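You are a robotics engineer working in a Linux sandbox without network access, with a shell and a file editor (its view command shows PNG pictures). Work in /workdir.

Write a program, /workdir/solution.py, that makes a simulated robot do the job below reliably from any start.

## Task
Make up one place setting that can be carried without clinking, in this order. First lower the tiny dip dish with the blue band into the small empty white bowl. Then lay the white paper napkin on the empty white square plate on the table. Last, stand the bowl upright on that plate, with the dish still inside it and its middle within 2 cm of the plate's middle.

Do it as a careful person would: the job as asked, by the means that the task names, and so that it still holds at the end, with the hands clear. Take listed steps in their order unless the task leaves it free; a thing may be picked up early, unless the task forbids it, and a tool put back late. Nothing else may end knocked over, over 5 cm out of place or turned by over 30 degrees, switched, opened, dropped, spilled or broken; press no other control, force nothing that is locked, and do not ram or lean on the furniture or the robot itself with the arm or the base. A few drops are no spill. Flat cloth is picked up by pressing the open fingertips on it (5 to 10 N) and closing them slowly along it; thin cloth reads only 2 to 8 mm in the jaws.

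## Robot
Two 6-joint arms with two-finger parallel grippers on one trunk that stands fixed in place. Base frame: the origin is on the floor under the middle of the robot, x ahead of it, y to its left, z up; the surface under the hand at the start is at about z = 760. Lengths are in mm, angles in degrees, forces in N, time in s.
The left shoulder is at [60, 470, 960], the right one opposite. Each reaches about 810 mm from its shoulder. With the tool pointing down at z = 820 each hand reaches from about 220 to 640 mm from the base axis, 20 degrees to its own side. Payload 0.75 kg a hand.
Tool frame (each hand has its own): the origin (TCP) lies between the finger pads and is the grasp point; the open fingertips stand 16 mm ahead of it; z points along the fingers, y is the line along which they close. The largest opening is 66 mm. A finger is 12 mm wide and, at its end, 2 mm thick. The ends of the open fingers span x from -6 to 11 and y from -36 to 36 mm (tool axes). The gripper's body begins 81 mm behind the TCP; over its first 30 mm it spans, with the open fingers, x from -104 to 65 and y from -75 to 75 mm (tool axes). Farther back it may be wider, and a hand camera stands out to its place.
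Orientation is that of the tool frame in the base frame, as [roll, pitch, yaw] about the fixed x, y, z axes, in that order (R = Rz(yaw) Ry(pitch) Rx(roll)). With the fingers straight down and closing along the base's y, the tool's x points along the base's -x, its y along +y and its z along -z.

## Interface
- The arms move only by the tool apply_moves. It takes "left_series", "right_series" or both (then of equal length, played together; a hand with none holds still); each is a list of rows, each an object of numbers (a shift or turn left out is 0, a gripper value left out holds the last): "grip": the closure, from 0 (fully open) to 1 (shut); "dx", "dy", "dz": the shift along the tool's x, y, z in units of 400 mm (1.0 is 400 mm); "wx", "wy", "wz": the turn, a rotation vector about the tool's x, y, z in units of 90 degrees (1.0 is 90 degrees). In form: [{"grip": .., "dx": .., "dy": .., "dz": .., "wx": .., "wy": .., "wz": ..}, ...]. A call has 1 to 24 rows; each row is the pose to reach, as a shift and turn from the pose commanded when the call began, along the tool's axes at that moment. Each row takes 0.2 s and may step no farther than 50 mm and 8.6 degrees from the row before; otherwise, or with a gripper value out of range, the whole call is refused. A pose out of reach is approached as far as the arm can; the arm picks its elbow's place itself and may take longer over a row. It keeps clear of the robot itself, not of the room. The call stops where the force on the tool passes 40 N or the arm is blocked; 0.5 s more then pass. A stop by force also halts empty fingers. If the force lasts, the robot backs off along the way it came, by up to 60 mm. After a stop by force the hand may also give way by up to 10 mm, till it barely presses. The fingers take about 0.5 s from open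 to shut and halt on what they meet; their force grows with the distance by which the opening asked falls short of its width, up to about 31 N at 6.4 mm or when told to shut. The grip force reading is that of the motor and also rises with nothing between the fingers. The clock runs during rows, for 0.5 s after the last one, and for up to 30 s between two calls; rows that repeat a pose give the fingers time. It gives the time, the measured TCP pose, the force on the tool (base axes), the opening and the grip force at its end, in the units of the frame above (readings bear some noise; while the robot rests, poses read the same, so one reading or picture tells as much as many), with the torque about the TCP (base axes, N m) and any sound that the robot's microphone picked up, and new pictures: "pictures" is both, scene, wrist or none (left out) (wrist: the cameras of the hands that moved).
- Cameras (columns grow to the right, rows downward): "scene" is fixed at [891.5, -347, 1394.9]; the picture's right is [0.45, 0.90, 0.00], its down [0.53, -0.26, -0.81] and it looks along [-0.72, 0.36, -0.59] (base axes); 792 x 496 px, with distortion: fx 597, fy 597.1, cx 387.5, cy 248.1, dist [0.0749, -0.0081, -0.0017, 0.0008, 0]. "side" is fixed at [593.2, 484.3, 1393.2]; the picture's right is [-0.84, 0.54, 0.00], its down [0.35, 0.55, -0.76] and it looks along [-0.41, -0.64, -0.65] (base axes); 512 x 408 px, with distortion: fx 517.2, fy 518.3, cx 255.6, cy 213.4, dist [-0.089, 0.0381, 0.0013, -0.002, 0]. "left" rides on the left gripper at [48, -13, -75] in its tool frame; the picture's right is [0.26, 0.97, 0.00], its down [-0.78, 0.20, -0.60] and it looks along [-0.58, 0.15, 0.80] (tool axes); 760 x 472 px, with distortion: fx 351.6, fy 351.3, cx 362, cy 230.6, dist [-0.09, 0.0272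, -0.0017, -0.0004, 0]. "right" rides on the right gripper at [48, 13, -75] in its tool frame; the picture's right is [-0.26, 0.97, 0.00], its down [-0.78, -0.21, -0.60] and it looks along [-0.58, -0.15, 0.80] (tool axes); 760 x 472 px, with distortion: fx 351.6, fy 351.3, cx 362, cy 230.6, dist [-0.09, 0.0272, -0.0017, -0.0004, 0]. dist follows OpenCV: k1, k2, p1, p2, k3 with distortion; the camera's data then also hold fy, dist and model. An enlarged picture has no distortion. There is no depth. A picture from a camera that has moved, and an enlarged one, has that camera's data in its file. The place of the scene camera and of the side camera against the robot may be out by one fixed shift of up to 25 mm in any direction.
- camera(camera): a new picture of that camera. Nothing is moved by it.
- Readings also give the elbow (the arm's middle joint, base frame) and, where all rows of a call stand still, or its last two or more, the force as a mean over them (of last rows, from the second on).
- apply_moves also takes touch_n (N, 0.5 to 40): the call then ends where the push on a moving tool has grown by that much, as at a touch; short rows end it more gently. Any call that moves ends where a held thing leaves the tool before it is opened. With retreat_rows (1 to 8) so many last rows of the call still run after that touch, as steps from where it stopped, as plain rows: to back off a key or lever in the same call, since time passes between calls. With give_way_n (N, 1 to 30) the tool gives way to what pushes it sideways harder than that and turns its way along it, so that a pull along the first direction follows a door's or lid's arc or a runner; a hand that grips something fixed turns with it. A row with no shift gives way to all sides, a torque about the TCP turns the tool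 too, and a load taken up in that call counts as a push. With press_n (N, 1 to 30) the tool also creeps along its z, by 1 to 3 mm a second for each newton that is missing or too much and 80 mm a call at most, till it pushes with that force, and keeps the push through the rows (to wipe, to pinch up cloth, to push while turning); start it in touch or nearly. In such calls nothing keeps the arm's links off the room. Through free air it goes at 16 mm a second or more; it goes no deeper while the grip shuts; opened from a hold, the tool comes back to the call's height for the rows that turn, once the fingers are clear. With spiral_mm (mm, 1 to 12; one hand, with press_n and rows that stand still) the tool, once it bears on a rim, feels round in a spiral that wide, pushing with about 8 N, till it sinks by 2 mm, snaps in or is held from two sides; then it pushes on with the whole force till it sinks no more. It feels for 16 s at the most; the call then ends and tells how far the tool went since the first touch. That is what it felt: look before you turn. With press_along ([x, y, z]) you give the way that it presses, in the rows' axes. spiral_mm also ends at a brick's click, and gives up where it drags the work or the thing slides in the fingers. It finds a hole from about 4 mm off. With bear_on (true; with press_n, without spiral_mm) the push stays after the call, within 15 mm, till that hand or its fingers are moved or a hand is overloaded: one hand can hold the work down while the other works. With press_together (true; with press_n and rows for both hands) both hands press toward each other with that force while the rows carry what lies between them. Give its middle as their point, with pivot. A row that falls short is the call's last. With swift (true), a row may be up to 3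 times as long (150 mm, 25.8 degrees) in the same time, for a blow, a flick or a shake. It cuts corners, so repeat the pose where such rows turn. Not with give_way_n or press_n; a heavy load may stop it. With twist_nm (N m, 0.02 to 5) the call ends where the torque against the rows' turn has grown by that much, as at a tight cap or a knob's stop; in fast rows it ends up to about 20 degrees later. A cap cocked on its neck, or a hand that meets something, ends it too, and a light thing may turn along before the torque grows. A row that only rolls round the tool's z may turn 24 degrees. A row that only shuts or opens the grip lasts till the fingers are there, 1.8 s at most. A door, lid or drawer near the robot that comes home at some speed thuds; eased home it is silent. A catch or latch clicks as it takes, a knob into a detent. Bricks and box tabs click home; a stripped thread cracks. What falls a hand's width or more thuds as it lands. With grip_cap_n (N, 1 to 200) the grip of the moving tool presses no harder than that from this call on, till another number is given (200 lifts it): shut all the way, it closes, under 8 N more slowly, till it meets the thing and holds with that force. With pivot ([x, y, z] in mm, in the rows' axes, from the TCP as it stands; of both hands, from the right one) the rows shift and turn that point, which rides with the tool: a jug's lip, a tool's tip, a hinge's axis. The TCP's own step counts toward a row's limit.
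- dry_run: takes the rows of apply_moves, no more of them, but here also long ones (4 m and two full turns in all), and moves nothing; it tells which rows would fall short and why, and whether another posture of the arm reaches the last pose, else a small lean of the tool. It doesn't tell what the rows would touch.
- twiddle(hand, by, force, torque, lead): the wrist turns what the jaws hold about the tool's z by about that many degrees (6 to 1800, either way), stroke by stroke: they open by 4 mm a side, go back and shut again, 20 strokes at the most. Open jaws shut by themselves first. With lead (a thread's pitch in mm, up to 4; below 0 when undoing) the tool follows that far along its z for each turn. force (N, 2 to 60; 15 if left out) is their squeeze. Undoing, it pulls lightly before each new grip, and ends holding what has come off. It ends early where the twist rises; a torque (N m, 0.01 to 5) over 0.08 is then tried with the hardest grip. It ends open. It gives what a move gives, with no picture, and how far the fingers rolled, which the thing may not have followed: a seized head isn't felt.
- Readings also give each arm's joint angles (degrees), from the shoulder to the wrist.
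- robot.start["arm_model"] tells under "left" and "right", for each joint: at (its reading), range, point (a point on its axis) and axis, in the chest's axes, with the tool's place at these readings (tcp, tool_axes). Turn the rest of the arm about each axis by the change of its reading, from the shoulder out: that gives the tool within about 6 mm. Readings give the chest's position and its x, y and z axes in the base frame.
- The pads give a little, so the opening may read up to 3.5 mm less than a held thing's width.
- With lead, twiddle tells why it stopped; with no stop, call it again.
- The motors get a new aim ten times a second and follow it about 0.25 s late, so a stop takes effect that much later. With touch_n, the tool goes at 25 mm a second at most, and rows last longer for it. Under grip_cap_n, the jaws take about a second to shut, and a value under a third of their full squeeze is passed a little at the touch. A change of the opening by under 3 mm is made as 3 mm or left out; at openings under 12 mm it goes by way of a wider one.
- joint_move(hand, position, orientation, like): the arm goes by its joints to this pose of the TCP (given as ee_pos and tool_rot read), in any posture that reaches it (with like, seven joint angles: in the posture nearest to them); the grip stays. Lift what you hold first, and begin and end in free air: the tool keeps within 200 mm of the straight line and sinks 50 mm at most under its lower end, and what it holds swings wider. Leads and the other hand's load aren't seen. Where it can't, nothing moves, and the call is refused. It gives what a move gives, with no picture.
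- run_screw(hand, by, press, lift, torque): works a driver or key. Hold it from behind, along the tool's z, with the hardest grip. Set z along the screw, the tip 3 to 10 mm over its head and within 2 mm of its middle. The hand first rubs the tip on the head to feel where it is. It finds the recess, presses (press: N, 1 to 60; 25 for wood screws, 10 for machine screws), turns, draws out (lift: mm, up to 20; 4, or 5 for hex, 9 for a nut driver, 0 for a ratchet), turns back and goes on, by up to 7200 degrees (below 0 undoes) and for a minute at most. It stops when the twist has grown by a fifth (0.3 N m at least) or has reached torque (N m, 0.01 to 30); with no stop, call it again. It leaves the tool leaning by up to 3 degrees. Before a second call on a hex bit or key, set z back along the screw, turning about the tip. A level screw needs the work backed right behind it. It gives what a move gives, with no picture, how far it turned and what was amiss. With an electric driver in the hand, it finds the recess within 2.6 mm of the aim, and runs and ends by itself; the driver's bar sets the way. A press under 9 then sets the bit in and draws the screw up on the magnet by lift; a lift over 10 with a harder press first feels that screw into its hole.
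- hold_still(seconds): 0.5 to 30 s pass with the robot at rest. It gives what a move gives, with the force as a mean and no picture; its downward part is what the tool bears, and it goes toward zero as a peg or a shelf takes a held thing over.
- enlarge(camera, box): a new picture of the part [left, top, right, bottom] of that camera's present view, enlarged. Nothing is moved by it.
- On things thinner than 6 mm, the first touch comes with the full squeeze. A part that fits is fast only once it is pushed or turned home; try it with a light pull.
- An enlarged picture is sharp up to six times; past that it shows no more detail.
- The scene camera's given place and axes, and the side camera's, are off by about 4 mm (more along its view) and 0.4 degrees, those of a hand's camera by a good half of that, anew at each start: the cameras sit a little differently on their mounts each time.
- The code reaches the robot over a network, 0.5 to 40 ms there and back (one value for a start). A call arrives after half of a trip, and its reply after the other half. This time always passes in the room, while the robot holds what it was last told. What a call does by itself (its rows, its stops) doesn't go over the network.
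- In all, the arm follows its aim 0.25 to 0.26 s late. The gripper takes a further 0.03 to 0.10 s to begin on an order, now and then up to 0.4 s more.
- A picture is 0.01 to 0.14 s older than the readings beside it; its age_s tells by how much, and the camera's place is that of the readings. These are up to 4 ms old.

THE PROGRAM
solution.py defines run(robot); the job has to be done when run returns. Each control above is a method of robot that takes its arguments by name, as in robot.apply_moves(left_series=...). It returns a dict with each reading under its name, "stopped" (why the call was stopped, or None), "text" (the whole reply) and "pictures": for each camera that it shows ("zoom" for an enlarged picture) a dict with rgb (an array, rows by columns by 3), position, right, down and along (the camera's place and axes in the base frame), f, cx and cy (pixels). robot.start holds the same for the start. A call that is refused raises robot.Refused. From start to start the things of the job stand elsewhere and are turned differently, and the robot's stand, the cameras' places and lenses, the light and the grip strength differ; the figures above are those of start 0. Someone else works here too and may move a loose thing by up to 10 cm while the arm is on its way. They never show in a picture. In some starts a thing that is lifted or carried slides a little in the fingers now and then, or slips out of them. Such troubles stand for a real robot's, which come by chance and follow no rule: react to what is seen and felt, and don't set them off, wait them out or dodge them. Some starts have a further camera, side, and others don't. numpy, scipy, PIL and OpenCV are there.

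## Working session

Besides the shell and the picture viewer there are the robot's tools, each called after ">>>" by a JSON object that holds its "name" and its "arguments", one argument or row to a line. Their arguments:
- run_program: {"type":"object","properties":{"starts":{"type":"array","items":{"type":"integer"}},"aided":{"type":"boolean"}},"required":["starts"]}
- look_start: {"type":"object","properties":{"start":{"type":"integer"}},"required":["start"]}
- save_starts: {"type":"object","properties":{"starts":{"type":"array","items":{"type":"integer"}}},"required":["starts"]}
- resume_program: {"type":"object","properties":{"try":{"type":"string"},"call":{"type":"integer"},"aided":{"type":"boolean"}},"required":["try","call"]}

Start 0 reads:
t: 0.0
left_ee_pos: [328.7, 132.0, 1002.3]
left_tool_rot: [179.4, -0.4, 179.9]
left_wrist_force: [-0.4, -0.3, -0.7]
left_wrist_torque: [-0.03, -0.03, 0.02]
left_grip_width: 66.1
left_gripper_force: 0.1
left_joint angles: [51.5, 15.2, 0.0, 80.9, 0.0, 84.6, 51.3]
left_elbow: [145.0, 362.9, 1233.9]
right_ee_pos: [326.8, -136.1, 1023.9]
right_tool_rot: [-179.4, -0.4, -179.9]
right_wrist_force: [0.1, 1.5, 0.0]
right_wrist_torque: [0.01, -0.02, 0.0]
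right_grip_width: 66.1
right_gripper_force: 0.0
right_joint angles: [51.4, 14.0, 0.0, 78.5, 0.0, 88.2, 51.2]
right_elbow: [141.0, -368.1, 1237.1]
chest position: [0.1, 0.0, 960.0]
chest axes: [[1.0, -0.0002, 0.0], [0.0002, 1.0, 0.0], [0.0, 0.0, 1.0]]
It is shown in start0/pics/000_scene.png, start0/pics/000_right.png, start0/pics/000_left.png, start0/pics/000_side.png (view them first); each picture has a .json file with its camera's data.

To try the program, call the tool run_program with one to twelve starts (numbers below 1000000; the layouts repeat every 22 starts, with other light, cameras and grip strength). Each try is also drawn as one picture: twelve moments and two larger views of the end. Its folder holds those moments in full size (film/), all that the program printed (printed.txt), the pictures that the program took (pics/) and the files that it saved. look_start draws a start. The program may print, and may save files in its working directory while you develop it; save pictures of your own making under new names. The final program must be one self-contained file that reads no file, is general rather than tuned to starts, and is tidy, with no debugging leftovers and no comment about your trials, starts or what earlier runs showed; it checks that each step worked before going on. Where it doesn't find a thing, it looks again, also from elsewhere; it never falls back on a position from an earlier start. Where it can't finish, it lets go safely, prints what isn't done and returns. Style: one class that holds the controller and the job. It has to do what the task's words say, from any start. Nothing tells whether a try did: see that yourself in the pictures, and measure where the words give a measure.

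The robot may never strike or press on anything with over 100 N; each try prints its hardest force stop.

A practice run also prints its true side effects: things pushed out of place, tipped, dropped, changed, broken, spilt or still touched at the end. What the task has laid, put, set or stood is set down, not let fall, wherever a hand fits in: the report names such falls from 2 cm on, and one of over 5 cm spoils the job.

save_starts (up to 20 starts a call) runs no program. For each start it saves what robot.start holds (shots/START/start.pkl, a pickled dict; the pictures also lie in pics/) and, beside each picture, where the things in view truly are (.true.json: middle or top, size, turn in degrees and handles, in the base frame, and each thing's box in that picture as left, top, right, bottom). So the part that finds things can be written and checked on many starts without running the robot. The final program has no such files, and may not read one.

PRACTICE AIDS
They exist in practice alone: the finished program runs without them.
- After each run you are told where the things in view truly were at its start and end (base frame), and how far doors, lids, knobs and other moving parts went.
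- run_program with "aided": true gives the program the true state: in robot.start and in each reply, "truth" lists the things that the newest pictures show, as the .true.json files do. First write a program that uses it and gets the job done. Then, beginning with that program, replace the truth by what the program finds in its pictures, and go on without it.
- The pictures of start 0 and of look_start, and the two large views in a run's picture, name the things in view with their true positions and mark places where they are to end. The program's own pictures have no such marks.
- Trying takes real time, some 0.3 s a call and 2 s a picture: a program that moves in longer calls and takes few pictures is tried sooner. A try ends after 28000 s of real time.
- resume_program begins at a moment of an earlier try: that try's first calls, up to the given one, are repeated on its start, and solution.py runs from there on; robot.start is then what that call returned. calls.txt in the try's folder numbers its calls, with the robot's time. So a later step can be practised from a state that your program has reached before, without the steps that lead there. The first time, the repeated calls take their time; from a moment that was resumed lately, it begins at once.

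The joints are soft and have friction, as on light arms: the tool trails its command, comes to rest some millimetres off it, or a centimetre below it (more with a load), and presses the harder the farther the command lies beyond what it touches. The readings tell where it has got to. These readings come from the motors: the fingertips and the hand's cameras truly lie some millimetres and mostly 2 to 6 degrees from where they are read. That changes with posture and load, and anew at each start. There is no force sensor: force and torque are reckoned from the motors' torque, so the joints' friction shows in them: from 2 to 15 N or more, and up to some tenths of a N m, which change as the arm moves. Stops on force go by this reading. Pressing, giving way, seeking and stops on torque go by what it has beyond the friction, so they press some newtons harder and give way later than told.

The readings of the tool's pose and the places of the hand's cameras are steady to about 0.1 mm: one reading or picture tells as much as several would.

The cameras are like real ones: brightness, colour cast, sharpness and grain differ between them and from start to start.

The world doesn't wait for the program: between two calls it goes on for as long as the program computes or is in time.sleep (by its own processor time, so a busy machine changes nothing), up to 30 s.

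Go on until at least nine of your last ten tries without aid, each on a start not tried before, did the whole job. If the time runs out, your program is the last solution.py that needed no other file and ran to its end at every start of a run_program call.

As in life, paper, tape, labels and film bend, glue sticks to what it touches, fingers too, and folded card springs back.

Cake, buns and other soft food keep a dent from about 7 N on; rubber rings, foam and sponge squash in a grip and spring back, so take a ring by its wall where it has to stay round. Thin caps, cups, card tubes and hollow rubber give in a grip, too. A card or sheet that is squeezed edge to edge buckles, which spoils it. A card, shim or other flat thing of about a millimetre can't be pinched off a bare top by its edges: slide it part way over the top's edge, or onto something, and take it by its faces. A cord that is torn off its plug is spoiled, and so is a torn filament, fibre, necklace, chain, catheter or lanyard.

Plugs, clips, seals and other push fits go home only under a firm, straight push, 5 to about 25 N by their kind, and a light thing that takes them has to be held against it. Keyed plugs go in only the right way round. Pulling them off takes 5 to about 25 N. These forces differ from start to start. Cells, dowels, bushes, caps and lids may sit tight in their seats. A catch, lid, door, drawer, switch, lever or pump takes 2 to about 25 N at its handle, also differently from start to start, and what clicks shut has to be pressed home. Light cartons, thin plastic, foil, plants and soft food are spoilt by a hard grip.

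```bash
cd /workdir; ls -laR . | head -60; cat start0/pics/*.json; nproc; free -g; python3 -c "import cv2, scipy, numpy, sys; print(cv2.__version__, scipy.__version__, numpy.__version__, sys.version)"
```

```text
.:
total 16
drwxr-xr-x  4 agent agent 4096 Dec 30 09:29 .
drwxr-xr-x 22 root  root  4096 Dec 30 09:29 ..
drwxr-xr-x  2 agent agent 4096 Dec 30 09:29 pics
drwxr-xr-x  3 agent agent 4096 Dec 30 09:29 start0

./pics:
total 8
drwxr-xr-x 2 agent agent 4096 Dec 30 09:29 .
drwxr-xr-x 4 agent agent 4096 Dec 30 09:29 ..

./start0:
total 12
drwxr-xr-x 3 agent agent 4096 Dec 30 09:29 .
drwxr-xr-x 4 agent agent 4096 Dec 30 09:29 ..
drwxr-xr-x 2 agent agent 4096 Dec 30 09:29 pics

./start0/pics:
total 1792
drwxr-xr-x 2 agent agent   4096 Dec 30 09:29 .
drwxr-xr-x 3 agent agent   4096 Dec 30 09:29 ..
-rw-r--r-- 1 agent agent    274 Jan  1  1970 000_left.json
-rw-r--r-- 1 agent agent 549244 Jan  1  1970 000_left.png
-rw-r--r-- 1 agent agent    276 Jan  1  1970 000_right.json
-rw-r--r-- 1 agent agent 430656 Jan  1  1970 000_right.png
-rw-r--r-- 1 agent agent    275 Jan  1  1970 000_scene.json
-rw-r--r-- 1 agent agent 504154 Jan  1  1970 000_scene.png
-rw-r--r-- 1 agent agent    272 Jan  1  1970 000_side.json
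-rw-r--r-- 1 agent agent 313041 Jan  1  1970 000_side.png
{"position": [281.3, 117.6, 1077.4], "right": [-0.2522, 0.9676, 0.0112], "down": [0.7807, 0.1966, 0.5931], "along": [0.5718, 0.1583, -0.8051], "f": 351.6, "cx": 362.0, "cy": 230.6, "fy": 351.3, "dist": [-0.09, 0.0272, -0.0017, -0.0004, 0], "model": "radial", "age_s": 0.019}{"position": [279.6, -122.8, 1099.6], "right": [0.2559, 0.9666, -0.0126], "down": [0.7796, -0.1987, 0.594], "along": [0.5716, -0.1618, -0.8044], "f": 351.6, "cx": 362.0, "cy": 230.6, "fy": 351.3, "dist": [-0.09, 0.0272, -0.0017, -0.0004, 0], "model": "radial", "age_s": 0.022}{"position": [891.5, -347.0, 1394.9], "right": [0.4457, 0.8952, 0.0], "down": [0.5284, -0.2631, -0.8072], "along": [-0.7226, 0.3597, -0.5903], "f": 597.0, "cx": 387.5, "cy": 248.1, "fy": 597.1, "dist": [0.0749, -0.0081, -0.0017, 0.0008, 0], "model": "radial", "age_s": 0.022}{"position": [593.2, 484.3, 1393.2], "right": [-0.8397, 0.543, 0.0], "down": [0.3541, 0.5476, -0.7581], "along": [-0.4117, -0.6366, -0.6521], "f": 517.2, "cx": 255.6, "cy": 213.4, "fy": 518.3, "dist": [-0.089, 0.0381, 0.0013, -0.002, 0], "model": "radial", "age_s": 0.047}2
               total        used        free      shared  buff/cache   available
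Mem:               3           0           3           0           0           3
Swap:              0           0           0
4.12.0 1.16.1 2.3.5 3.13.15 (main, Aug  5 2026, 12:25:43) [GCC 15.3.0]
```

View /workdir/start0/pics/000_scene.png

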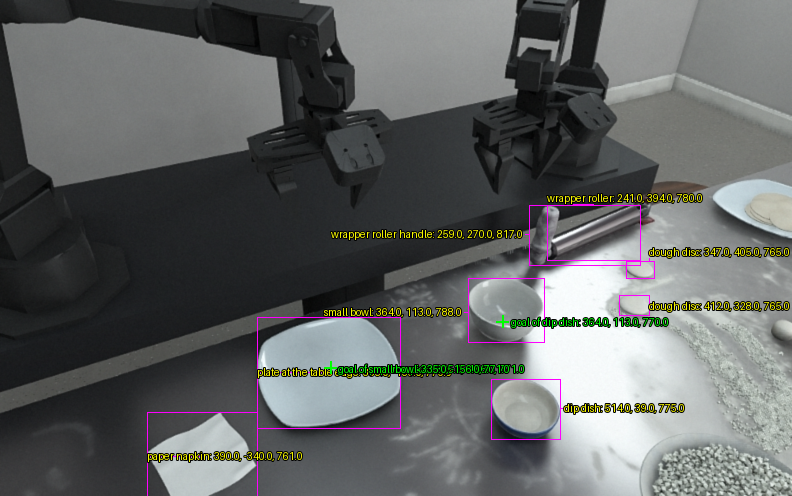

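View /workdir/start0/pics/000_right.png

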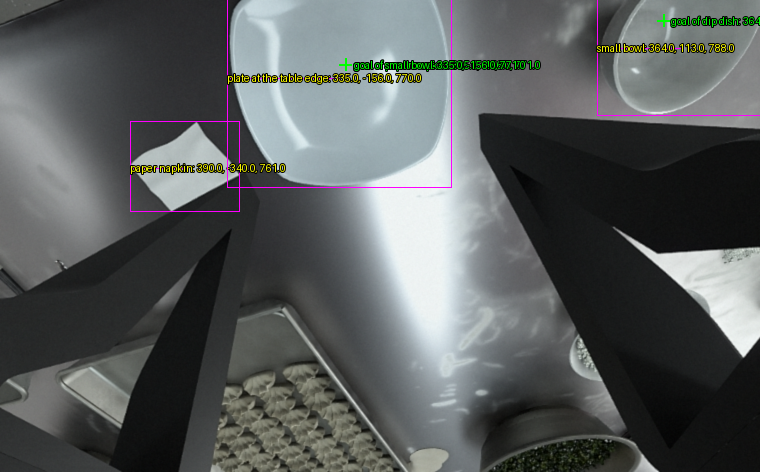

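View /workdir/start0/pics/000_left.png

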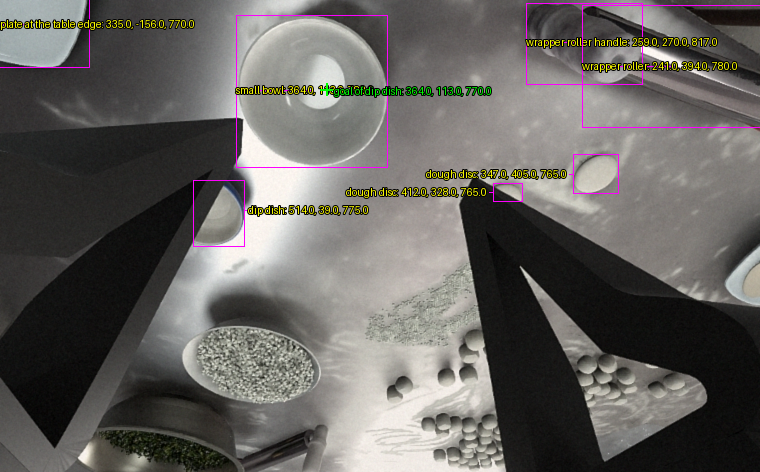

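View /workdir/start0/pics/000_side.png

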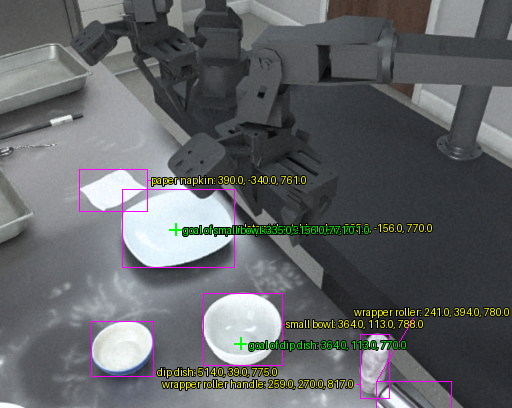

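>>> {"name": "save_starts", "arguments": {
  "starts": [0,1,2,3,4,5,6,7,8,9,10,11,12,13,14,15,16,17,18,19]
}}

```text
shots/0: start.pkl, pics/000_scene.true.json, pics/000_right.true.json, pics/000_left.true.json, pics/000_side.true.json
shots/1: start.pkl, pics/000_scene.true.json, pics/000_right.true.json, pics/000_left.true.json, pics/000_side.true.json
shots/2: start.pkl, pics/000_scene.true.json, pics/000_right.true.json, pics/000_left.true.json, pics/000_side.true.json
shots/3: start.pkl, pics/000_scene.true.json, pics/000_right.true.json, pics/000_left.true.json, pics/000_side.true.json
shots/4: start.pkl, pics/000_scene.true.json, pics/000_right.true.json, pics/000_left.true.json, pics/000_side.true.json
shots/5: start.pkl, pics/000_scene.true.json, pics/000_right.true.json, pics/000_left.true.json, pics/000_side.true.json
shots/6: start.pkl, pics/000_scene.true.json, pics/000_right.true.json, pics/000_left.true.json, pics/000_side.true.json
shots/7: start.pkl, pics/000_scene.true.json, pics/000_right.true.json, pics/000_left.true.json, pics/000_side.true.json
shots/8: start.pkl, pics/000_scene.true.json, pics/000_right.true.json, pics/000_left.true.json, pics/000_side.true.json
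shots/9: start.pkl, pics/000_scene.true.json, pics/000_right.true.json, pics/000_left.true.json, pics/000_side.true.json
shots/10: start.pkl, pics/000_scene.true.json, pics/000_right.true.json, pics/000_left.true.json, pics/000_side.true.json
shots/11: start.pkl, pics/000_scene.true.json, pics/000_right.true.json, pics/000_left.true.json, pics/000_side.true.json
shots/12: start.pkl, pics/000_scene.true.json, pics/000_right.true.json, pics/000_left.true.json, pics/000_side.true.json
shots/13: start.pkl, pics/000_scene.true.json, pics/000_right.true.json, pics/000_left.true.json, pics/000_side.true.json
shots/14: start.pkl, pics/000_scene.true.json, pics/000_right.true.json, pics/000_left.true.json, pics/000_side.true.json
shots/15: start.pkl, pics/000_scene.true.json, pics/000_right.true.json, pics/000_left.true.json, pics/000_side.true.json
shots/16: start.pkl, pics/000_scene.true.json, pics/000_right.true.json, pics/000_left.true.json, pics/000_side.true.json
shots/17: start.pkl, pics/000_scene.true.json, pics/000_right.true.json, pics/000_left.true.json, pics/000_side.true.json
shots/18: start.pkl, pics/000_scene.true.json, pics/000_right.true.json, pics/000_left.true.json, pics/000_side.true.json
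shots/19: start.pkl, pics/000_scene.true.json, pics/000_right.true.json, pics/000_left.true.json, pics/000_side.true.json
```

```bash
cd /workdir; ls shots/0 shots/0/pics; cat shots/0/pics/000_scene.true.json; echo; python3 -c "
import pickle
s=pickle.load(open('shots/0/start.pkl','rb'))
for k,v in s.items():
    if k=='pictures':
        for c,p in v.items(): print(c,{a:(b if a!='rgb' else b.shape) for a,b in p.items()})
    else: print(k,':',v)
"
```

```text
shots/0:
pics
start.pkl

shots/0/pics:
000_left.json
000_left.png
000_left.true.json
000_right.json
000_right.png
000_right.true.json
000_scene.json
000_scene.png
000_scene.true.json
000_side.json
000_side.png
000_side.true.json
{"time_s": 0.0, "things": [{"name": "dip dish", "centre": [514.0, 39.0, 775.0], "size": [85.0, 83.0, 30.0], "yaw": -154.0, "tilt": 0, "foot_top_z": [760.0, 790.0], "box": [491, 379, 560, 439]}, {"name": "small bowl", "centre": [364.0, 113.0, 788.0], "size": [108.0, 105.0, 57.0], "yaw": -164.0, "tilt": 0, "foot_top_z": [760.0, 817.0], "box": [468, 278, 544, 342]}, {"name": "paper napkin", "centre": [390.0, -340.0, 761.0], "corners": [[445.0, -379.0, 760.0], [427.0, -286.0, 761.0], [329.0, -305.0, 760.0], [349.0, -397.0, 760.0]], "top_z": 764.0, "own_corners": [[329.0, -305.0, 760.0], [349.0, -397.0, 760.0], [445.0, -379.0, 760.0], [427.0, -286.0, 761.0]], "lies_open": 1.0, "box": [147, 412, 257, 500]}, {"name": "plate at the table edge", "centre": [335.0, -156.0, 770.0], "size": [188.0, 188.0, 20.0], "yaw": 84.0, "tilt": 0, "foot_top_z": [760.0, 780.0], "box": [257, 317, 400, 428]}, {"name": "wrapper roller handle", "centre": [259.0, 270.0, 817.0], "handles": [[254.0, 263.0, 822.0]], "moves": "turns", "axis": [-0.99, -0.11, 0.0], "pivot": [228.0, 514.0, 780.0], "now": -0.0, "shut_open": [0.0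, 30.0], "box": [529, 205, 640, 265]}, {"name": "dough disc", "centre": [412.0, 328.0, 765.0], "corners": [[429.0, 316.0, 765.0], [425.0, 346.0, 765.0], [395.0, 342.0, 765.0], [400.0, 311.0, 765.0]], "top_z": 769.0, "box": [619, 295, 649, 315]}, {"name": "wrapper roller", "centre": [241.0, 394.0, 780.0], "moves": "turns", "axis": [0.11, -0.99, 0.0], "pivot": [226.0, 534.0, 780.0], "now": 0.0, "shut_open": [0.0, 360.0], "box": [547, 205, 640, 260]}, {"name": "dough disc", "centre": [347.0, 405.0, 765.0], "corners": [[367.0, 395.0, 765.0], [353.0, 426.0, 765.0], [328.0, 416.0, 764.0], [337.0, 386.0, 765.0]], "top_z": 769.0, "box": [626, 261, 654, 278]}]}
stopped : None
text : t: 0.0
left_ee_pos: [328.7, 132.0, 1002.3]
left_tool_rot: [179.4, -0.4, 179.9]
left_wrist_force: [-0.4, -0.3, -0.7]
left_wrist_torque: [-0.03, -0.03, 0.02]
left_grip_width: 66.1
left_gripper_force: 0.1
left_joint angles: [51.5, 15.2, 0.0, 80.9, 0.0, 84.6, 51.3]
left_elbow: [145.0, 362.9, 1233.9]
right_ee_pos: [326.8, -136.1, 1023.9]
right_tool_rot: [-179.4, -0.4, -179.9]
right_wrist_force: [0.1, 1.5, 0.0]
right_wrist_torque: [0.01, -0.02, 0.0]
right_grip_width: 66.1
right_gripper_force: 0.0
right_joint angles: [51.4, 14.0, 0.0, 78.5, 0.0, 88.2, 51.2]
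right_elbow: [141.0, -368.1, 1237.1]
chest position: [0.1, 0.0, 960.0]
chest axes: [[1.0, -0.0002, 0.0], [0.0002, 1.0, 0.0], [0.0, 0.0, 1.0]]
t : 0.0
left_ee_pos : [328.7, 132.0, 1002.3]
left_tool_rot : [179.4, -0.4, 179.9]
left_wrist_force : [-0.4, -0.3, -0.7]
left_wrist_torque : [-0.03, -0.03, 0.02]
left_grip_width : 66.1
left_gripper_force : 0.1
left_joint angles : [51.5, 15.2, 0.0, 80.9, 0.0, 84.6, 51.3]
left_elbow : [145.0, 362.9, 1233.9]
right_ee_pos : [326.8, -136.1, 1023.9]
right_tool_rot : [-179.4, -0.4, -179.9]
right_wrist_force : [0.1, 1.5, 0.0]
right_wrist_torque : [0.01, -0.02, 0.0]
right_grip_width : 66.1
right_gripper_force : 0.0
right_joint angles : [51.4, 14.0, 0.0, 78.5, 0.0, 88.2, 51.2]
right_elbow : [141.0, -368.1, 1237.1]
chest position : [0.1, 0.0, 960.0]
chest axes : [[1.0, -0.0002, 0.0], [0.0002, 1.0, 0.0], [0.0, 0.0, 1.0]]
scene {'position': array([ 891.5, -347. , 1394.9]), 'right': array([0.4457, 0.8952, 0.    ]), 'down': array([ 0.5284, -0.2631, -0.8072]), 'along': array([-0.7226,  0.3597, -0.5903]), 'f': 597.0, 'cx': 387.5, 'cy': 248.1, 'fy': 597.1, 'dist': array([ 0.0749, -0.0081, -0.0017,  0.0008,  0.    ]), 'model': 'radial', 'age_s': 0.022, 'rgb': (496, 792, 3)}
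right {'position': array([ 279.6, -122.8, 1099.6]), 'right': array([ 0.2559,  0.9666, -0.0126]), 'down': array([ 0.7796, -0.1987,  0.594 ]), 'along': array([ 0.5716, -0.1618, -0.8044]), 'f': 351.6, 'cx': 362.0, 'cy': 230.6, 'fy': 351.3, 'dist': array([-0.09  ,  0.0272, -0.0017, -0.0004,  0.    ]), 'model': 'radial', 'age_s': 0.022, 'rgb': (472, 760, 3)}
left {'position': array([ 281.3,  117.6, 1077.4]), 'right': array([-0.2522,  0.9676,  0.0112]), 'down': array([0.7807, 0.1966, 0.5931]), 'along': array([ 0.5718,  0.1583, -0.8051]), 'f': 351.6, 'cx': 362.0, 'cy': 230.6, 'fy': 351.3, 'dist': array([-0.09  ,  0.0272, -0.0017, -0.0004,  0.    ]), 'model': 'radial', 'age_s': 0.019, 'rgb': (472, 760, 3)}
side {'position': array([ 593.2,  484.3, 1393.2]), 'right': array([-0.8397,  0.543 ,  0.    ]), 'down': array([ 0.3541,  0.5476, -0.7581]), 'along': array([-0.4117, -0.6366, -0.6521]), 'f': 517.2, 'cx': 255.6, 'cy': 213.4, 'fy': 518.3, 'dist': array([-0.089 ,  0.0381,  0.0013, -0.002 ,  0.    ]), 'model': 'radial', 'age_s': 0.047, 'rgb': (408, 512, 3)}
arm_model : {'left': {'at': [51.51, 15.21, 0.0, 80.93, -0.01, 84.65, 51.34], 'range': [[-175.0, 175.0], [-104.0, 70.0], [0.0, 0.0], [2.0, 178.0], [-175.0, 175.0], [-105.0, 126.0], [-175.0, 175.0]], 'point': [[60.0, 470.0, -48.0], [60.0, 470.0, 0.0], [60.0, 470.0, 0.0], [144.7, 363.4, 273.9], [268.5, 207.8, 252.5], [330.4, 130.0, 241.8], [329.5, 131.1, 137.1]], 'axis': [[0.0, 0.0, -1.0], [0.7827, 0.6224, 0.0], [0.0, 0.0, 0.0], [0.7827, 0.6224, 0.0], [-0.6188, 0.7783, 0.1069], [0.7827, 0.6223, 0.0001], [0.0084, -0.0107, 0.9999]], 'slides': [False, False, False, False, False, False, False], 'tcp': [328.8, 132.1, 42.1], 'tool_axes': [[-1.0, 0.0022, 0.0076], [0.0023, 0.9999, 0.0107], [-0.0076, 0.0107, -0.9999]]}, 'right': {'at': [51.37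, 13.98, 0.0, 78.52, -0.02, 88.24, 51.21], 'range': [[-175.0, 175.0], [-104.0, 70.0], [0.0, 0.0], [2.0, 178.0], [-175.0, 175.0], [-105.0, 126.0], [-175.0, 175.0]], 'point': [[60.0, -470.0, -48.1], [60.0, -470.0, 0.0], [60.0, -470.0, 0.0], [141.3, -368.2, 276.7], [266.1, -212.2, 268.0], [328.4, -134.1, 263.6], [327.6, -135.2, 158.9]], 'axis': [[0.0, 0.0, 1.0], [-0.7812, 0.6243, 0.0], [0.0, 0.0, 0.0], [-0.7812, 0.6243, 0.0], [0.6237, 0.7804, -0.0436], [-0.7812, 0.6243, -0.0004], [-0.0077, -0.0103, -0.9999]], 'slides': [False, False, False, False, False, False, False], 'tcp': [327.0, -136.2, 63.9], 'tool_axes': [[-1.0, -0.0019, 0.007], [-0.002, 0.9999, -0.0103], [-0.0069, -0.0103, -0.9999]]}}
```

>>> {"name": "save_starts", "arguments": {
  "starts": [20,21,22,23,24,25,26,27,28,29,30,31,32,33,34,35,36,37,38,39]
}}

```text
shots/20: start.pkl, pics/000_scene.true.json, pics/000_right.true.json, pics/000_left.true.json, pics/000_side.true.json
shots/21: start.pkl, pics/000_scene.true.json, pics/000_right.true.json, pics/000_left.true.json, pics/000_side.true.json
shots/22: start.pkl, pics/000_scene.true.json, pics/000_right.true.json, pics/000_left.true.json, pics/000_side.true.json
shots/23: start.pkl, pics/000_scene.true.json, pics/000_right.true.json, pics/000_left.true.json, pics/000_side.true.json
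shots/24: start.pkl, pics/000_scene.true.json, pics/000_right.true.json, pics/000_left.true.json, pics/000_side.true.json
shots/25: start.pkl, pics/000_scene.true.json, pics/000_right.true.json, pics/000_left.true.json, pics/000_side.true.json
shots/26: start.pkl, pics/000_scene.true.json, pics/000_right.true.json, pics/000_left.true.json, pics/000_side.true.json
shots/27: start.pkl, pics/000_scene.true.json, pics/000_right.true.json, pics/000_left.true.json, pics/000_side.true.json
shots/28: start.pkl, pics/000_scene.true.json, pics/000_right.true.json, pics/000_left.true.json, pics/000_side.true.json
shots/29: start.pkl, pics/000_scene.true.json, pics/000_right.true.json, pics/000_left.true.json, pics/000_side.true.json
shots/30: start.pkl, pics/000_scene.true.json, pics/000_right.true.json, pics/000_left.true.json, pics/000_side.true.json
shots/31: start.pkl, pics/000_scene.true.json, pics/000_right.true.json, pics/000_left.true.json, pics/000_side.true.json
shots/32: start.pkl, pics/000_scene.true.json, pics/000_right.true.json, pics/000_left.true.json, pics/000_side.true.json
shots/33: start.pkl, pics/000_scene.true.json, pics/000_right.true.json, pics/000_left.true.json, pics/000_side.true.json
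shots/34: start.pkl, pics/000_scene.true.json, pics/000_right.true.json, pics/000_left.true.json, pics/000_side.true.json
shots/35: start.pkl, pics/000_scene.true.json, pics/000_right.true.json, pics/000_left.true.json, pics/000_side.true.json
shots/36: start.pkl, pics/000_scene.true.json, pics/000_right.true.json, pics/000_left.true.json, pics/000_side.true.json
shots/37: start.pkl, pics/000_scene.true.json, pics/000_right.true.json, pics/000_left.true.json, pics/000_side.true.json
shots/38: start.pkl, pics/000_scene.true.json, pics/000_right.true.json, pics/000_left.true.json, pics/000_side.true.json
shots/39: start.pkl, pics/000_scene.true.json, pics/000_right.true.json, pics/000_left.true.json, pics/000_side.true.json
```

```bash
cd /workdir; mkdir -p tools view; cat > tools/common.py <<'E'
import pickle, json, glob, os, numpy as np, cv2
def load(i):
    s=pickle.load(open(f'/workdir/shots/{i}/start.pkl','rb'))
    T={}
    for f in glob.glob(f'/workdir/shots/{i}/pics/*.true.json'):
        for t in json.load(open(f))['things']:
            T.setdefault(t['name'],t)
    return s,T
def cams(s):
    return s['pictures'] if 'pictures' in s else {k:s[k] for k in ('scene','side','left','right') if k in s}
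E
cd tools; python3 -c "
from common import *
for i in range(40):
    s,T=load(i)
    if i==0: print(s.keys())
    c=cams(s)
    print(i,list(c), np.round(c['scene']['position']), c['scene']['rgb'].shape, c['left']['rgb'].shape, round(c['left']['f']), s['left_ee_pos'], s['right_ee_pos'],s['chest position'])
    for n in ['dip dish','small bowl','paper napkin']+[k for k in T if 'plate' in k]:
        t=T.get(n)
        print('     ',n,t and (t['centre'],t.get('size'),t.get('yaw'),t.get('foot_top_z'),t.get('top_z')))
    print('      others',[k for k in T if k not in ['dip dish','small bowl','paper napkin']])
" | cut -c1-260 | head -150
```

```text
dict_keys(['stopped', 'text', 't', 'left_ee_pos', 'left_tool_rot', 'left_wrist_force', 'left_wrist_torque', 'left_grip_width', 'left_gripper_force', 'left_joint angles', 'left_elbow', 'right_ee_pos', 'right_tool_rot', 'right_wrist_force', 'right_wrist_torque',
0 ['scene', 'right', 'left', 'side'] [ 892. -347. 1395.] (496, 792, 3) (472, 760, 3) 352 [328.7, 132.0, 1002.3] [326.8, -136.1, 1023.9] [0.1, 0.0, 960.0]
      dip dish ([514.0, 39.0, 775.0], [85.0, 83.0, 30.0], -154.0, [760.0, 790.0], None)
      small bowl ([364.0, 113.0, 788.0], [108.0, 105.0, 57.0], -164.0, [760.0, 817.0], None)
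      paper napkin ([390.0, -340.0, 761.0], None, None, None, 764.0)
      plate at the table edge ([335.0, -156.0, 770.0], [188.0, 188.0, 20.0], 84.0, [760.0, 780.0], None)
      others ['plate at the table edge', 'wrapper roller handle', 'dough disc', 'wrapper roller']
1 ['scene', 'right', 'left', 'side'] [1058.  128. 1433.] (496, 792, 3) (472, 760, 3) 352 [343.0, 88.3, 1001.1] [343.3, -239.5, 1058.8] [0.2, -0.1, 960.2]
      dip dish ([662.0, -168.0, 775.0], [85.0, 83.0, 30.0], 108.0, [760.0, 790.0], None)
      small bowl ([433.0, 80.0, 788.0], [108.0, 105.0, 57.0], 146.0, [760.0, 817.0], None)
      paper napkin ([440.0, -390.0, 761.0], None, None, None, 764.0)
      plate at the table edge ([420.0, -200.0, 770.0], [188.0, 188.0, 20.0], -90.0, [760.0, 780.0], None)
      others ['plate at the table edge', 'wrapper roller handle', 'dough disc', 'wrapper roller']
2 ['scene', 'right', 'left', 'side'] [ 834.  478. 1314.] (496, 792, 3) (472, 760, 3) 352 [369.4, 273.5, 1058.3] [339.8, -98.3, 1001.9] [0.0, 0.1, 960.0]
      dip dish ([556.0, 144.0, 775.0], [85.0, 83.0, 30.0], -7.0, [760.0, 790.0], None)
      small bowl ([355.0, 161.0, 788.0], [108.0, 105.0, 57.0], 150.0, [760.0, 817.0], None)
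      paper napkin ([440.0, -240.0, 761.0], None, None, None, 764.0)
      plate at the table edge ([398.0, -68.0, 770.0], [188.0, 188.0, 20.0], -171.0, [760.0, 780.0], None)
      others ['plate at the table edge', 'wrapper roller handle', 'dough disc', 'wrapper roller']
3 ['scene', 'right', 'left', 'side'] [ 810.   -5. 1595.] (496, 792, 3) (472, 760, 3) 352 [338.6, 104.4, 1029.0] [326.6, -137.4, 1029.5] [0.0, -0.1, 960.0]
      dip dish ([558.0, -11.0, 775.0], [85.0, 83.0, 30.0], -145.0, [760.0, 790.0], None)
      small bowl ([281.0, 63.0, 788.0], [108.0, 105.0, 57.0], 122.0, [760.0, 817.0], None)
      paper napkin ([390.0, -340.0, 761.0], None, None, None, 764.0)
      plate at the table edge ([358.0, -142.0, 770.0], [188.0, 188.0, 20.0], -89.0, [760.0, 780.0], None)
      others ['plate at the table edge', 'wrapper roller handle', 'dough disc', 'wrapper roller']
4 ['scene', 'right', 'left', 'side'] [ 956.  116. 1419.] (496, 792, 3) (472, 760, 3) 352 [289.2, -21.9, 999.4] [339.3, -465.6, 1045.7] [-0.1, 0.2, 960.0]
      dip dish ([644.0, -332.0, 775.0], [85.0, 83.0, 30.0], 83.0, [760.0, 790.0], None)
      small bowl ([254.0, -224.0, 788.0], [108.0, 105.0, 57.0], 78.0, [760.0, 817.0], None)
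      paper napkin ([390.0, -640.0, 761.0], None, None, None, 764.0)
      plate at the table edge ([352.0, -436.0, 770.0], [188.0, 188.0, 20.0], 121.0, [760.0, 780.0], None)
      others ['plate at the table edge', 'wrapper roller handle', 'wrapper roller', 'dough disc', 'wrapper roller swivel', 'dough piece']
5 ['scene', 'right', 'left', 'side'] [ 832.  448. 1848.] (496, 792, 3) (472, 760, 3) 352 [280.2, 74.5, 1054.5] [360.4, -213.4, 1029.2] [0.0, -0.2, 960.0]
      dip dish ([589.0, -200.0, 775.0], [85.0, 83.0, 30.0], -1.0, [760.0, 790.0], None)
      small bowl ([417.0, 119.0, 788.0], [108.0, 105.0, 57.0], -55.0, [760.0, 817.0], None)
      paper napkin ([440.0, -390.0, 761.0], None, None, None, 764.0)
      plate at the table edge ([363.0, -151.0, 770.0], [188.0, 188.0, 20.0], -169.0, [760.0, 780.0], None)
      others ['plate at the table edge', 'wrapper roller handle', 'wrapper roller', 'dough disc']
6 ['scene', 'right', 'left', 'side'] [ 723.  361. 1472.] (496, 792, 3) (472, 760, 3) 352 [333.0, 121.0, 1002.8] [373.7, -187.4, 1003.0] [0.0, -0.0, 960.0]
      dip dish ([568.0, -110.0, 775.0], [85.0, 83.0, 30.0], -129.0, [760.0, 790.0], None)
      small bowl ([422.0, 139.0, 788.0], [108.0, 105.0, 57.0], -149.0, [760.0, 817.0], None)
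      paper napkin ([390.0, -340.0, 761.0], None, None, None, 764.0)
      plate at the table edge ([340.0, -160.0, 770.0], [188.0, 188.0, 20.0], -71.0, [760.0, 780.0], None)
      others ['plate at the table edge', 'wrapper roller handle', 'dough disc', 'wrapper roller', 'dumpling', 'flour bowl']
7 ['scene', 'right', 'left', 'side'] [ 918.  -65. 1428.] (496, 792, 3) (472, 760, 3) 352 [275.6, 91.0, 1076.4] [318.5, -155.9, 1058.5] [0.1, 0.1, 959.9]
      dip dish ([512.0, -120.0, 775.0], [85.0, 83.0, 30.0], 138.0, [760.0, 790.0], None)
      small bowl ([390.0, 131.0, 788.0], [108.0, 105.0, 57.0], -135.0, [760.0, 817.0], None)
      paper napkin ([390.0, -340.0, 761.0], None, None, None, 764.0)
      plate at the table edge ([308.0, -102.0, 770.0], [188.0, 188.0, 20.0], 65.0, [760.0, 780.0], None)
      others ['plate at the table edge', 'wrapper roller handle', 'dough disc', 'wrapper roller']
8 ['scene', 'right', 'left', 'side'] [ 808.  -59. 1538.] (496, 792, 3) (472, 760, 3) 352 [338.3, 104.7, 1042.3] [379.1, -175.8, 1002.4] [-0.0, -0.1, 959.9]
      dip dish ([531.0, 22.0, 775.0], [85.0, 83.0, 30.0], 41.0, [760.0, 790.0], None)
      small bowl ([388.0, 74.0, 788.0], [108.0, 105.0, 57.0], -25.0, [760.0, 817.0], None)
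      paper napkin ([390.0, -340.0, 761.0], None, None, None, 764.0)
      plate at the table edge ([345.0, -145.0, 770.0], [188.0, 188.0, 20.0], 179.0, [760.0, 780.0], None)
      others ['plate at the table edge', 'wrapper roller handle', 'dough disc', 'wrapper roller', 'dumpling']
9 ['scene', 'right', 'left', 'side'] [ 520.  542. 1356.] (496, 792, 3) (472, 760, 3) 352 [284.0, 59.0, 1074.7] [406.7, -292.4, 1037.8] [-0.0, 0.1, 959.9]
      dip dish ([555.0, -80.0, 775.0], [85.0, 83.0, 30.0], -135.0, [760.0, 790.0], None)
      small bowl ([377.0, 71.0, 788.0], [108.0, 105.0, 57.0], 7.0, [760.0, 817.0], None)
      paper napkin ([440.0, -340.0, 761.0], None, None, None, 764.0)
      plate at the table edge ([357.0, -158.0, 770.0], [188.0, 188.0, 20.0], -160.0, [760.0, 780.0], None)
      others ['plate at the table edge', 'wrapper roller handle', 'teaspoon', 'dumpling', 'dough disc', 'wrapper roller']
10 ['scene', 'right', 'left', 'side'] [1222. -235. 1628.] (496, 792, 3) (472, 760, 3) 352 [380.4, 174.2, 1002.7] [346.4, -72.9, 1001.9] [0.0, 0.0, 960.0]
      dip dish ([563.0, 117.0, 775.0], [85.0, 83.0, 30.0], -162.0, [760.0, 790.0], None)
      small bowl ([311.0, 124.0, 788.0], [108.0, 105.0, 57.0], 140.0, [760.0, 817.0], None)
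      paper napkin ([440.0, -290.0, 761.0], None, None, None, 764.0)
      plate at the table edge ([378.0, -87.0, 770.0], [188.0, 188.0, 20.0], 2.0, [760.0, 780.0], None)
      others ['plate at the table edge', 'wrapper roller handle', 'dough disc', 'wrapper roller']
11 ['scene', 'right', 'left', 'side'] [ 941. -224. 1550.] (496, 792, 3) (472, 760, 3) 352 [288.3, 32.7, 1052.2] [342.1, -241.4, 1081.2] [0.1, 0.1, 960.0]
      dip dish ([613.0, -107.0, 775.0], [85.0, 83.0, 30.0], 163.0, [760.0, 790.0], None)
      small bowl ([339.0, 9.0, 788.0], [108.0, 105.0, 57.0], 93.0, [760.0, 817.0], None)
      paper napkin ([440.0, -390.0, 761.0], None, None, None, 764.0)
      plate at the table edge ([407.0, -203.0, 770.0], [188.0, 188.0, 20.0], 88.0, [760.0, 780.0], None)
      others ['plate at the table edge', 'wrapper roller handle', 'wrapper roller', 'dough disc']
12 ['scene', 'right', 'left', 'side'] [ 910.   92. 1508.] (496, 792, 3) (472, 760, 3) 352 [377.2, 180.6, 1002.6] [338.7, -101.4, 1001.5] [0.0, -0.0, 959.9]
      dip dish ([614.0, 108.0, 775.0], [85.0, 83.0, 30.0], 48.0, [760.0, 790.0], None)
      small bowl ([373.0, 120.0, 788.0], [108.0, 105.0, 57.0], -84.0, [760.0, 817.0], None)
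      paper napkin ([440.0, -240.0, 761.0], None, None, None, 764.0)
      plate at the table edge ([420.0, -50.0, 770.0], [188.0, 188.0, 20.0], -90.0, [760.0, 780.0], None)
      others ['plate at the table edge', 'wrapper roller handle', 'dough disc', 'wrapper roller']
13 ['scene', 'right', 'left', 'side'] [ 779.  107. 1564.] (496, 792, 3) (472, 760, 3) 352 [287.8, 40.3, 1071.8] [290.2, -203.4, 1125.2] [0.0, 0.1, 960.1]
      dip dish ([579.0, -174.0, 775.0], [85.0, 83.0, 30.0], -103.0, [760.0, 790.0], None)
      small bowl ([449.0, 17.0, 788.0], [108.0, 105.0, 57.0], -103.0, [760.0, 817.0], None)
      paper napkin ([390.0, -440.0, 761.0], None, None, None, 764.0)
      plate at the table edge ([391.0, -186.0, 770.0], [188.0, 188.0, 20.0], -163.0, [760.0, 780.0], None)
      others ['plate at the table edge', 'wrapper roller handle', 'dough disc', 'wrapper roller']
14 ['scene', 'right', 'left', 'side'] [ 834. -527. 1593.] (496, 792, 3) (472, 760, 3) 352 [352.5, 33.2, 1001.0] [410.1, -358.3, 1053.9] [0.2, 0.0, 960.0]
      dip dish ([661.0, -161.0, 775.0], [85.0, 83.0, 30.0], -14.0, [760.0, 790.0], None)
      small bowl ([406.0, 1.0, 788.0], [108.0, 105.0, 57.0], -83.0, [760.0, 817.0], None)
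      paper napkin ([390.0, -440.0, 761.0], None, None, None, 764.0)
      plate at the table edge ([415.0, -214.0, 770.0], [188.0, 188.0, 20.0], -178.0, [760.0, 780.0], None)
      others ['plate at the table edge', 'wrapper roller handle', 'dough disc', 'wrapper roller', 'dumpling', 'flour bowl', 'teaspoon']
15 ['scene', 'right', 'left', 'side'] [ 914. -148. 1491.] (496, 792, 3) (472, 760, 3) 352 [261.9, 125.9, 1084.5] [332.1, -123.4, 1002.6] [-0.1, 0.0, 960.1]
      dip dish ([533.0, 49.0, 775.0], [85.0, 83.0, 30.0], 21.0, [760.0, 790.0], None)
      small bowl ([321.0, 127.0, 788.0], [108.0, 105.0, 57.0], 95.0, [760.0, 817.0], None)
      paper napkin ([390.0, -340.0, 761.0], None, None, None, 764.0)
      plate at the table edge ([396.0, -161.0, 770.0], [188.0, 188.0, 20.0], -163.0, [760.0, 780.0], None)
      others ['plate at the table edge', 'wrapper roller handle', 'wrapper roller', 'dough disc']
16 ['scene', 'right', 'left', 'side'] [1239.  282. 1424.] (496, 792, 3) (472, 760, 3) 352 [315.9, 726.3, 989.2] [262.6, -122.8, 1079.8] [-0.1, 0.1, 959.8]
      dip dish ([601.0, 98.0, 775.0], [85.0, 83.0, 30.0], 24.0, [760.0, 790.0], None)
      small bowl ([445.0, 108.0, 788.0], [108.0, 105.0, 57.0], -27.0, [760.0, 817.0], None)
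      paper napkin ([440.0, -290.0, 761.0], None, None, None, 764.0)
      plate at the table edge ([386.0, -115.0, 770.0], [188.0, 188.0, 20.0], 2.0, [760.0, 780.0], None)
      plate of wrappers ([377.0, 804.0, 770.0], [188.0, 188.0, 20.0], -88.0, [760.0, 781.0], None)
      others ['plate at the table edge', 'finished dumpling wrapper', 'plate of wrappers', 'wrapper roller swivel', 'wrapper roller', 'dough disc', 'dough piece']
17 ['scene', 'right', 'left', 'side'] [ 766. -110. 1572.] (496, 792, 3) (472, 760, 3) 352 [283.2, 64.8, 1059.4] [303.9, -182.1, 1082.5] [0.1, 0.2, 960.1]
      dip dish ([554.0, -151.0, 775.0], [85.0, 83.0, 30.0], -87.0, [760.0, 790.0], None)
      small bowl ([499.0, 101.0, 788.0], [108.0, 105.0, 57.0], 27.0, [760.0, 817.0], None)
      paper napkin ([390.0, -340.0, 761.0], None, None, None, 764.0)
      plate at the table edge ([311.0, -145.0, 770.0], [188.0, 188.0, 20.0], 124.0, [760.0, 780.0], None)
      others ['plate at the table edge', 'wrapper roller handle', 'dough disc', 'wrapper roller']
18 ['scene', 'right', 'left', 'side'] [ 776.  398. 1347.] (496, 792, 3) (472, 760, 3) 352 [331.0, 126.0, 1002.5] [370.8, -193.5, 1031.4] [0.1, 0.2, 960.2]
      dip dish ([525.0, 28.0, 775.0], [85.0, 83.0, 30.0], 125.0, [760.0, 790.0], None)
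      small bowl ([269.0, 39.0, 788.0], [108.0, 105.0, 57.0], -15.0, [760.0, 817.0], None)
      paper napkin ([390.0, -340.0, 761.0], None, None, None, 764.0)
      plate at the table edge ([318.0, -164.0, 770.0], [188.0, 188.0, 20.0], 165.0, [760.0, 780.0], None)
      others ['plate at the table edge', 'wrapper roller handle', 'dough disc', 'wrapper roller', 'dumpling', 'flour bowl']
19 ['scene', 'right', 'left', 'side'] [ 914. -374. 1506.] (496, 792, 3) (472, 760, 3) 352 [368.1, 664.3, 1056.8] [299.3, -188.8, 1097.1] [0.0, 0.0, 960.1]
      dip dish ([557.0, 16.0, 775.0], [85.0, 83.0, 30.0], 35.0, [760.0, 790.0], None)
      small bowl ([289.0, 0.0, 788.0], [108.0, 105.0, 57.0], 69.0, [760.0, 817.0], None)
      paper napkin ([390.0, -340.0, 761.0], None, None, None, 764.0)
      plate at the table edge ([336.0, -177.0, 770.0], [188.0, 188.0, 20.0], -1.0, [760.0, 780.0], None)
      plate of wrappers ([327.0, 754.0, 770.0], [188.0, 188.0, 20.0], -88.0, [760.0, 781.0], None)
      others ['plate at the table edge', 'finished dumpling wrapper', 'plate of wrappers', 'wrapper roller swivel', 'dough piece']
20 ['scene', 'right', 'left', 'side'] [ 506.  560. 1360.] (496, 792, 3) (472, 760, 3) 352 [273.8, 96.2, 1067.0] [297.6, -192.4, 1093.8] [0.1, 0.0, 959.9]
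      dip dish ([588.0, -32.0, 775.0], [85.0, 83.0, 30.0], 104.0, [760.0, 790.0], None)
      small bowl ([354.0, 78.0, 788.0], [108.0, 105.0, 57.0], 31.0, [760.0, 817.0], None)
      paper napkin ([390.0, -340.0, 761.0], None, None, None, 764.0)
      plate at the table edge ([324.0, -152.0, 770.0], [188.0, 188.0, 20.0], 166.0, [760.0, 780.0], None)
      others ['plate at the table edge', 'wrapper roller handle', 'dough disc', 'wrapper roller']
21 ['scene', 'right', 'left', 'side'] [ 868.  217. 1507.] (496, 792, 3) (472, 760, 3) 352 [342.6, 89.7, 1043.9] [329.5, -129.3, 1002.3] [-0.1, 0.1, 960.0]
      dip dish ([601.0, -54.0, 775.0], [85.0, 83.0, 30.0], -168.0, [760.0, 790.0], None)
      small bowl ([365.0, 126.0, 788.0], [108.0, 105.0, 57.0], -103.0, [760.0, 817.0], None)
      paper napkin ([390.0, -340.0, 761.0], None, None, None, 764.0)
      plate at the table edge ([337.0, -155.0, 770.0], [188.0, 188.0, 20.0], -172.0, [760.0, 780.0], None)
      others ['plate at the table edge', 'wrapper roller handle', 'dough disc', 'wrapper roller']
22 ['scene', 'right', 'left', 'side'] [ 724. -484. 1467.] (496, 792, 3) (472, 760, 3) 352 [277.0, 86.7, 1078.5] [314.9, -162.3, 1040.8] [0.1, -0.0, 960.2]
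      dip dish ([514.0, 39.0, 775.0], [85.0, 83.0, 30.0], -154.0, [760.0, 790.0], None)
      small bowl ([364.0, 113.0, 788.0], [108.0, 105.0, 57.0], -164.0, [760.0, 817.0], None)
      paper napkin ([390.0, -340.0, 761.0], None, None, None, 764.0)
      plate at the table edge ([335.0, -156.0, 770.0], [188.0, 188.0, 20.0], 84.0, [760.0, 780.0], None)
      others ['plate at the table edge', 'wrapper roller handle', 'dough disc', 'wrapper roller']
23 ['scene', 'right', 'left', 'side'] [ 979.   76. 1540.] (496, 792, 3) (472, 760, 3) 352 [347.9, 66.7, 1001.3] [408.0, -264.9, 1054.4] [0.0, -0.2, 960.1]
      dip dish ([662.0, -168.0, 775.0], [85.0, 83.0, 30.0], 108.0, [760.0, 790.0], None)
      small bowl ([433.0, 80.0, 788.0], [108.0, 105.0, 57.0], 146.0, [760.0, 817.0], None)
      paper napkin ([440.0, -390.0, 761.0], None, None, None, 764.0)
      plate at the table edge ([420.0, -200.0, 770.0], [188.0, 188.0, 20.0], -90.0, [760.0, 780.0], None)
      others ['plate at the table edge', 'wrapper roller handle', 'dough disc', 'wrapper roller']
24 ['scene', 'right', 'left', 'side'] [ 773. -308. 1490.] (496, 792, 3) (472, 760, 3) 352 [291.5, 202.2, 1103.4] [283.6, -58.5, 1044.3] [-0.1, -0.0, 959.8]
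      dip dish ([556.0, 144.0, 775.0], [85.0, 83.0, 30.0], -8.0, [760.0, 790.0], None)
      small bowl ([355.0, 161.0, 788.0], [108.0, 105.0, 57.0], 150.0, [760.0, 817.0], None)
```

```bash
cd /workdir/tools; python3 -c "
from common import *
for part in range(4):
    ims=[]
    for i in range(part*6,part*6+6):
        s,T=load(i); im=cams(s)['scene']['rgb'][:,:,::-1].copy()
        im=cv2.resize(im,(792,496)); cv2.putText(im,str(i),(10,30),0,1,(0,255,255),2); ims.append(im)
    cv2.imwrite(f'../view/scenes{part}.png',np.vstack([np.hstack(ims[j*2:j*2+2]) for j in range(3)]))
"
```

```text
(no output)
```

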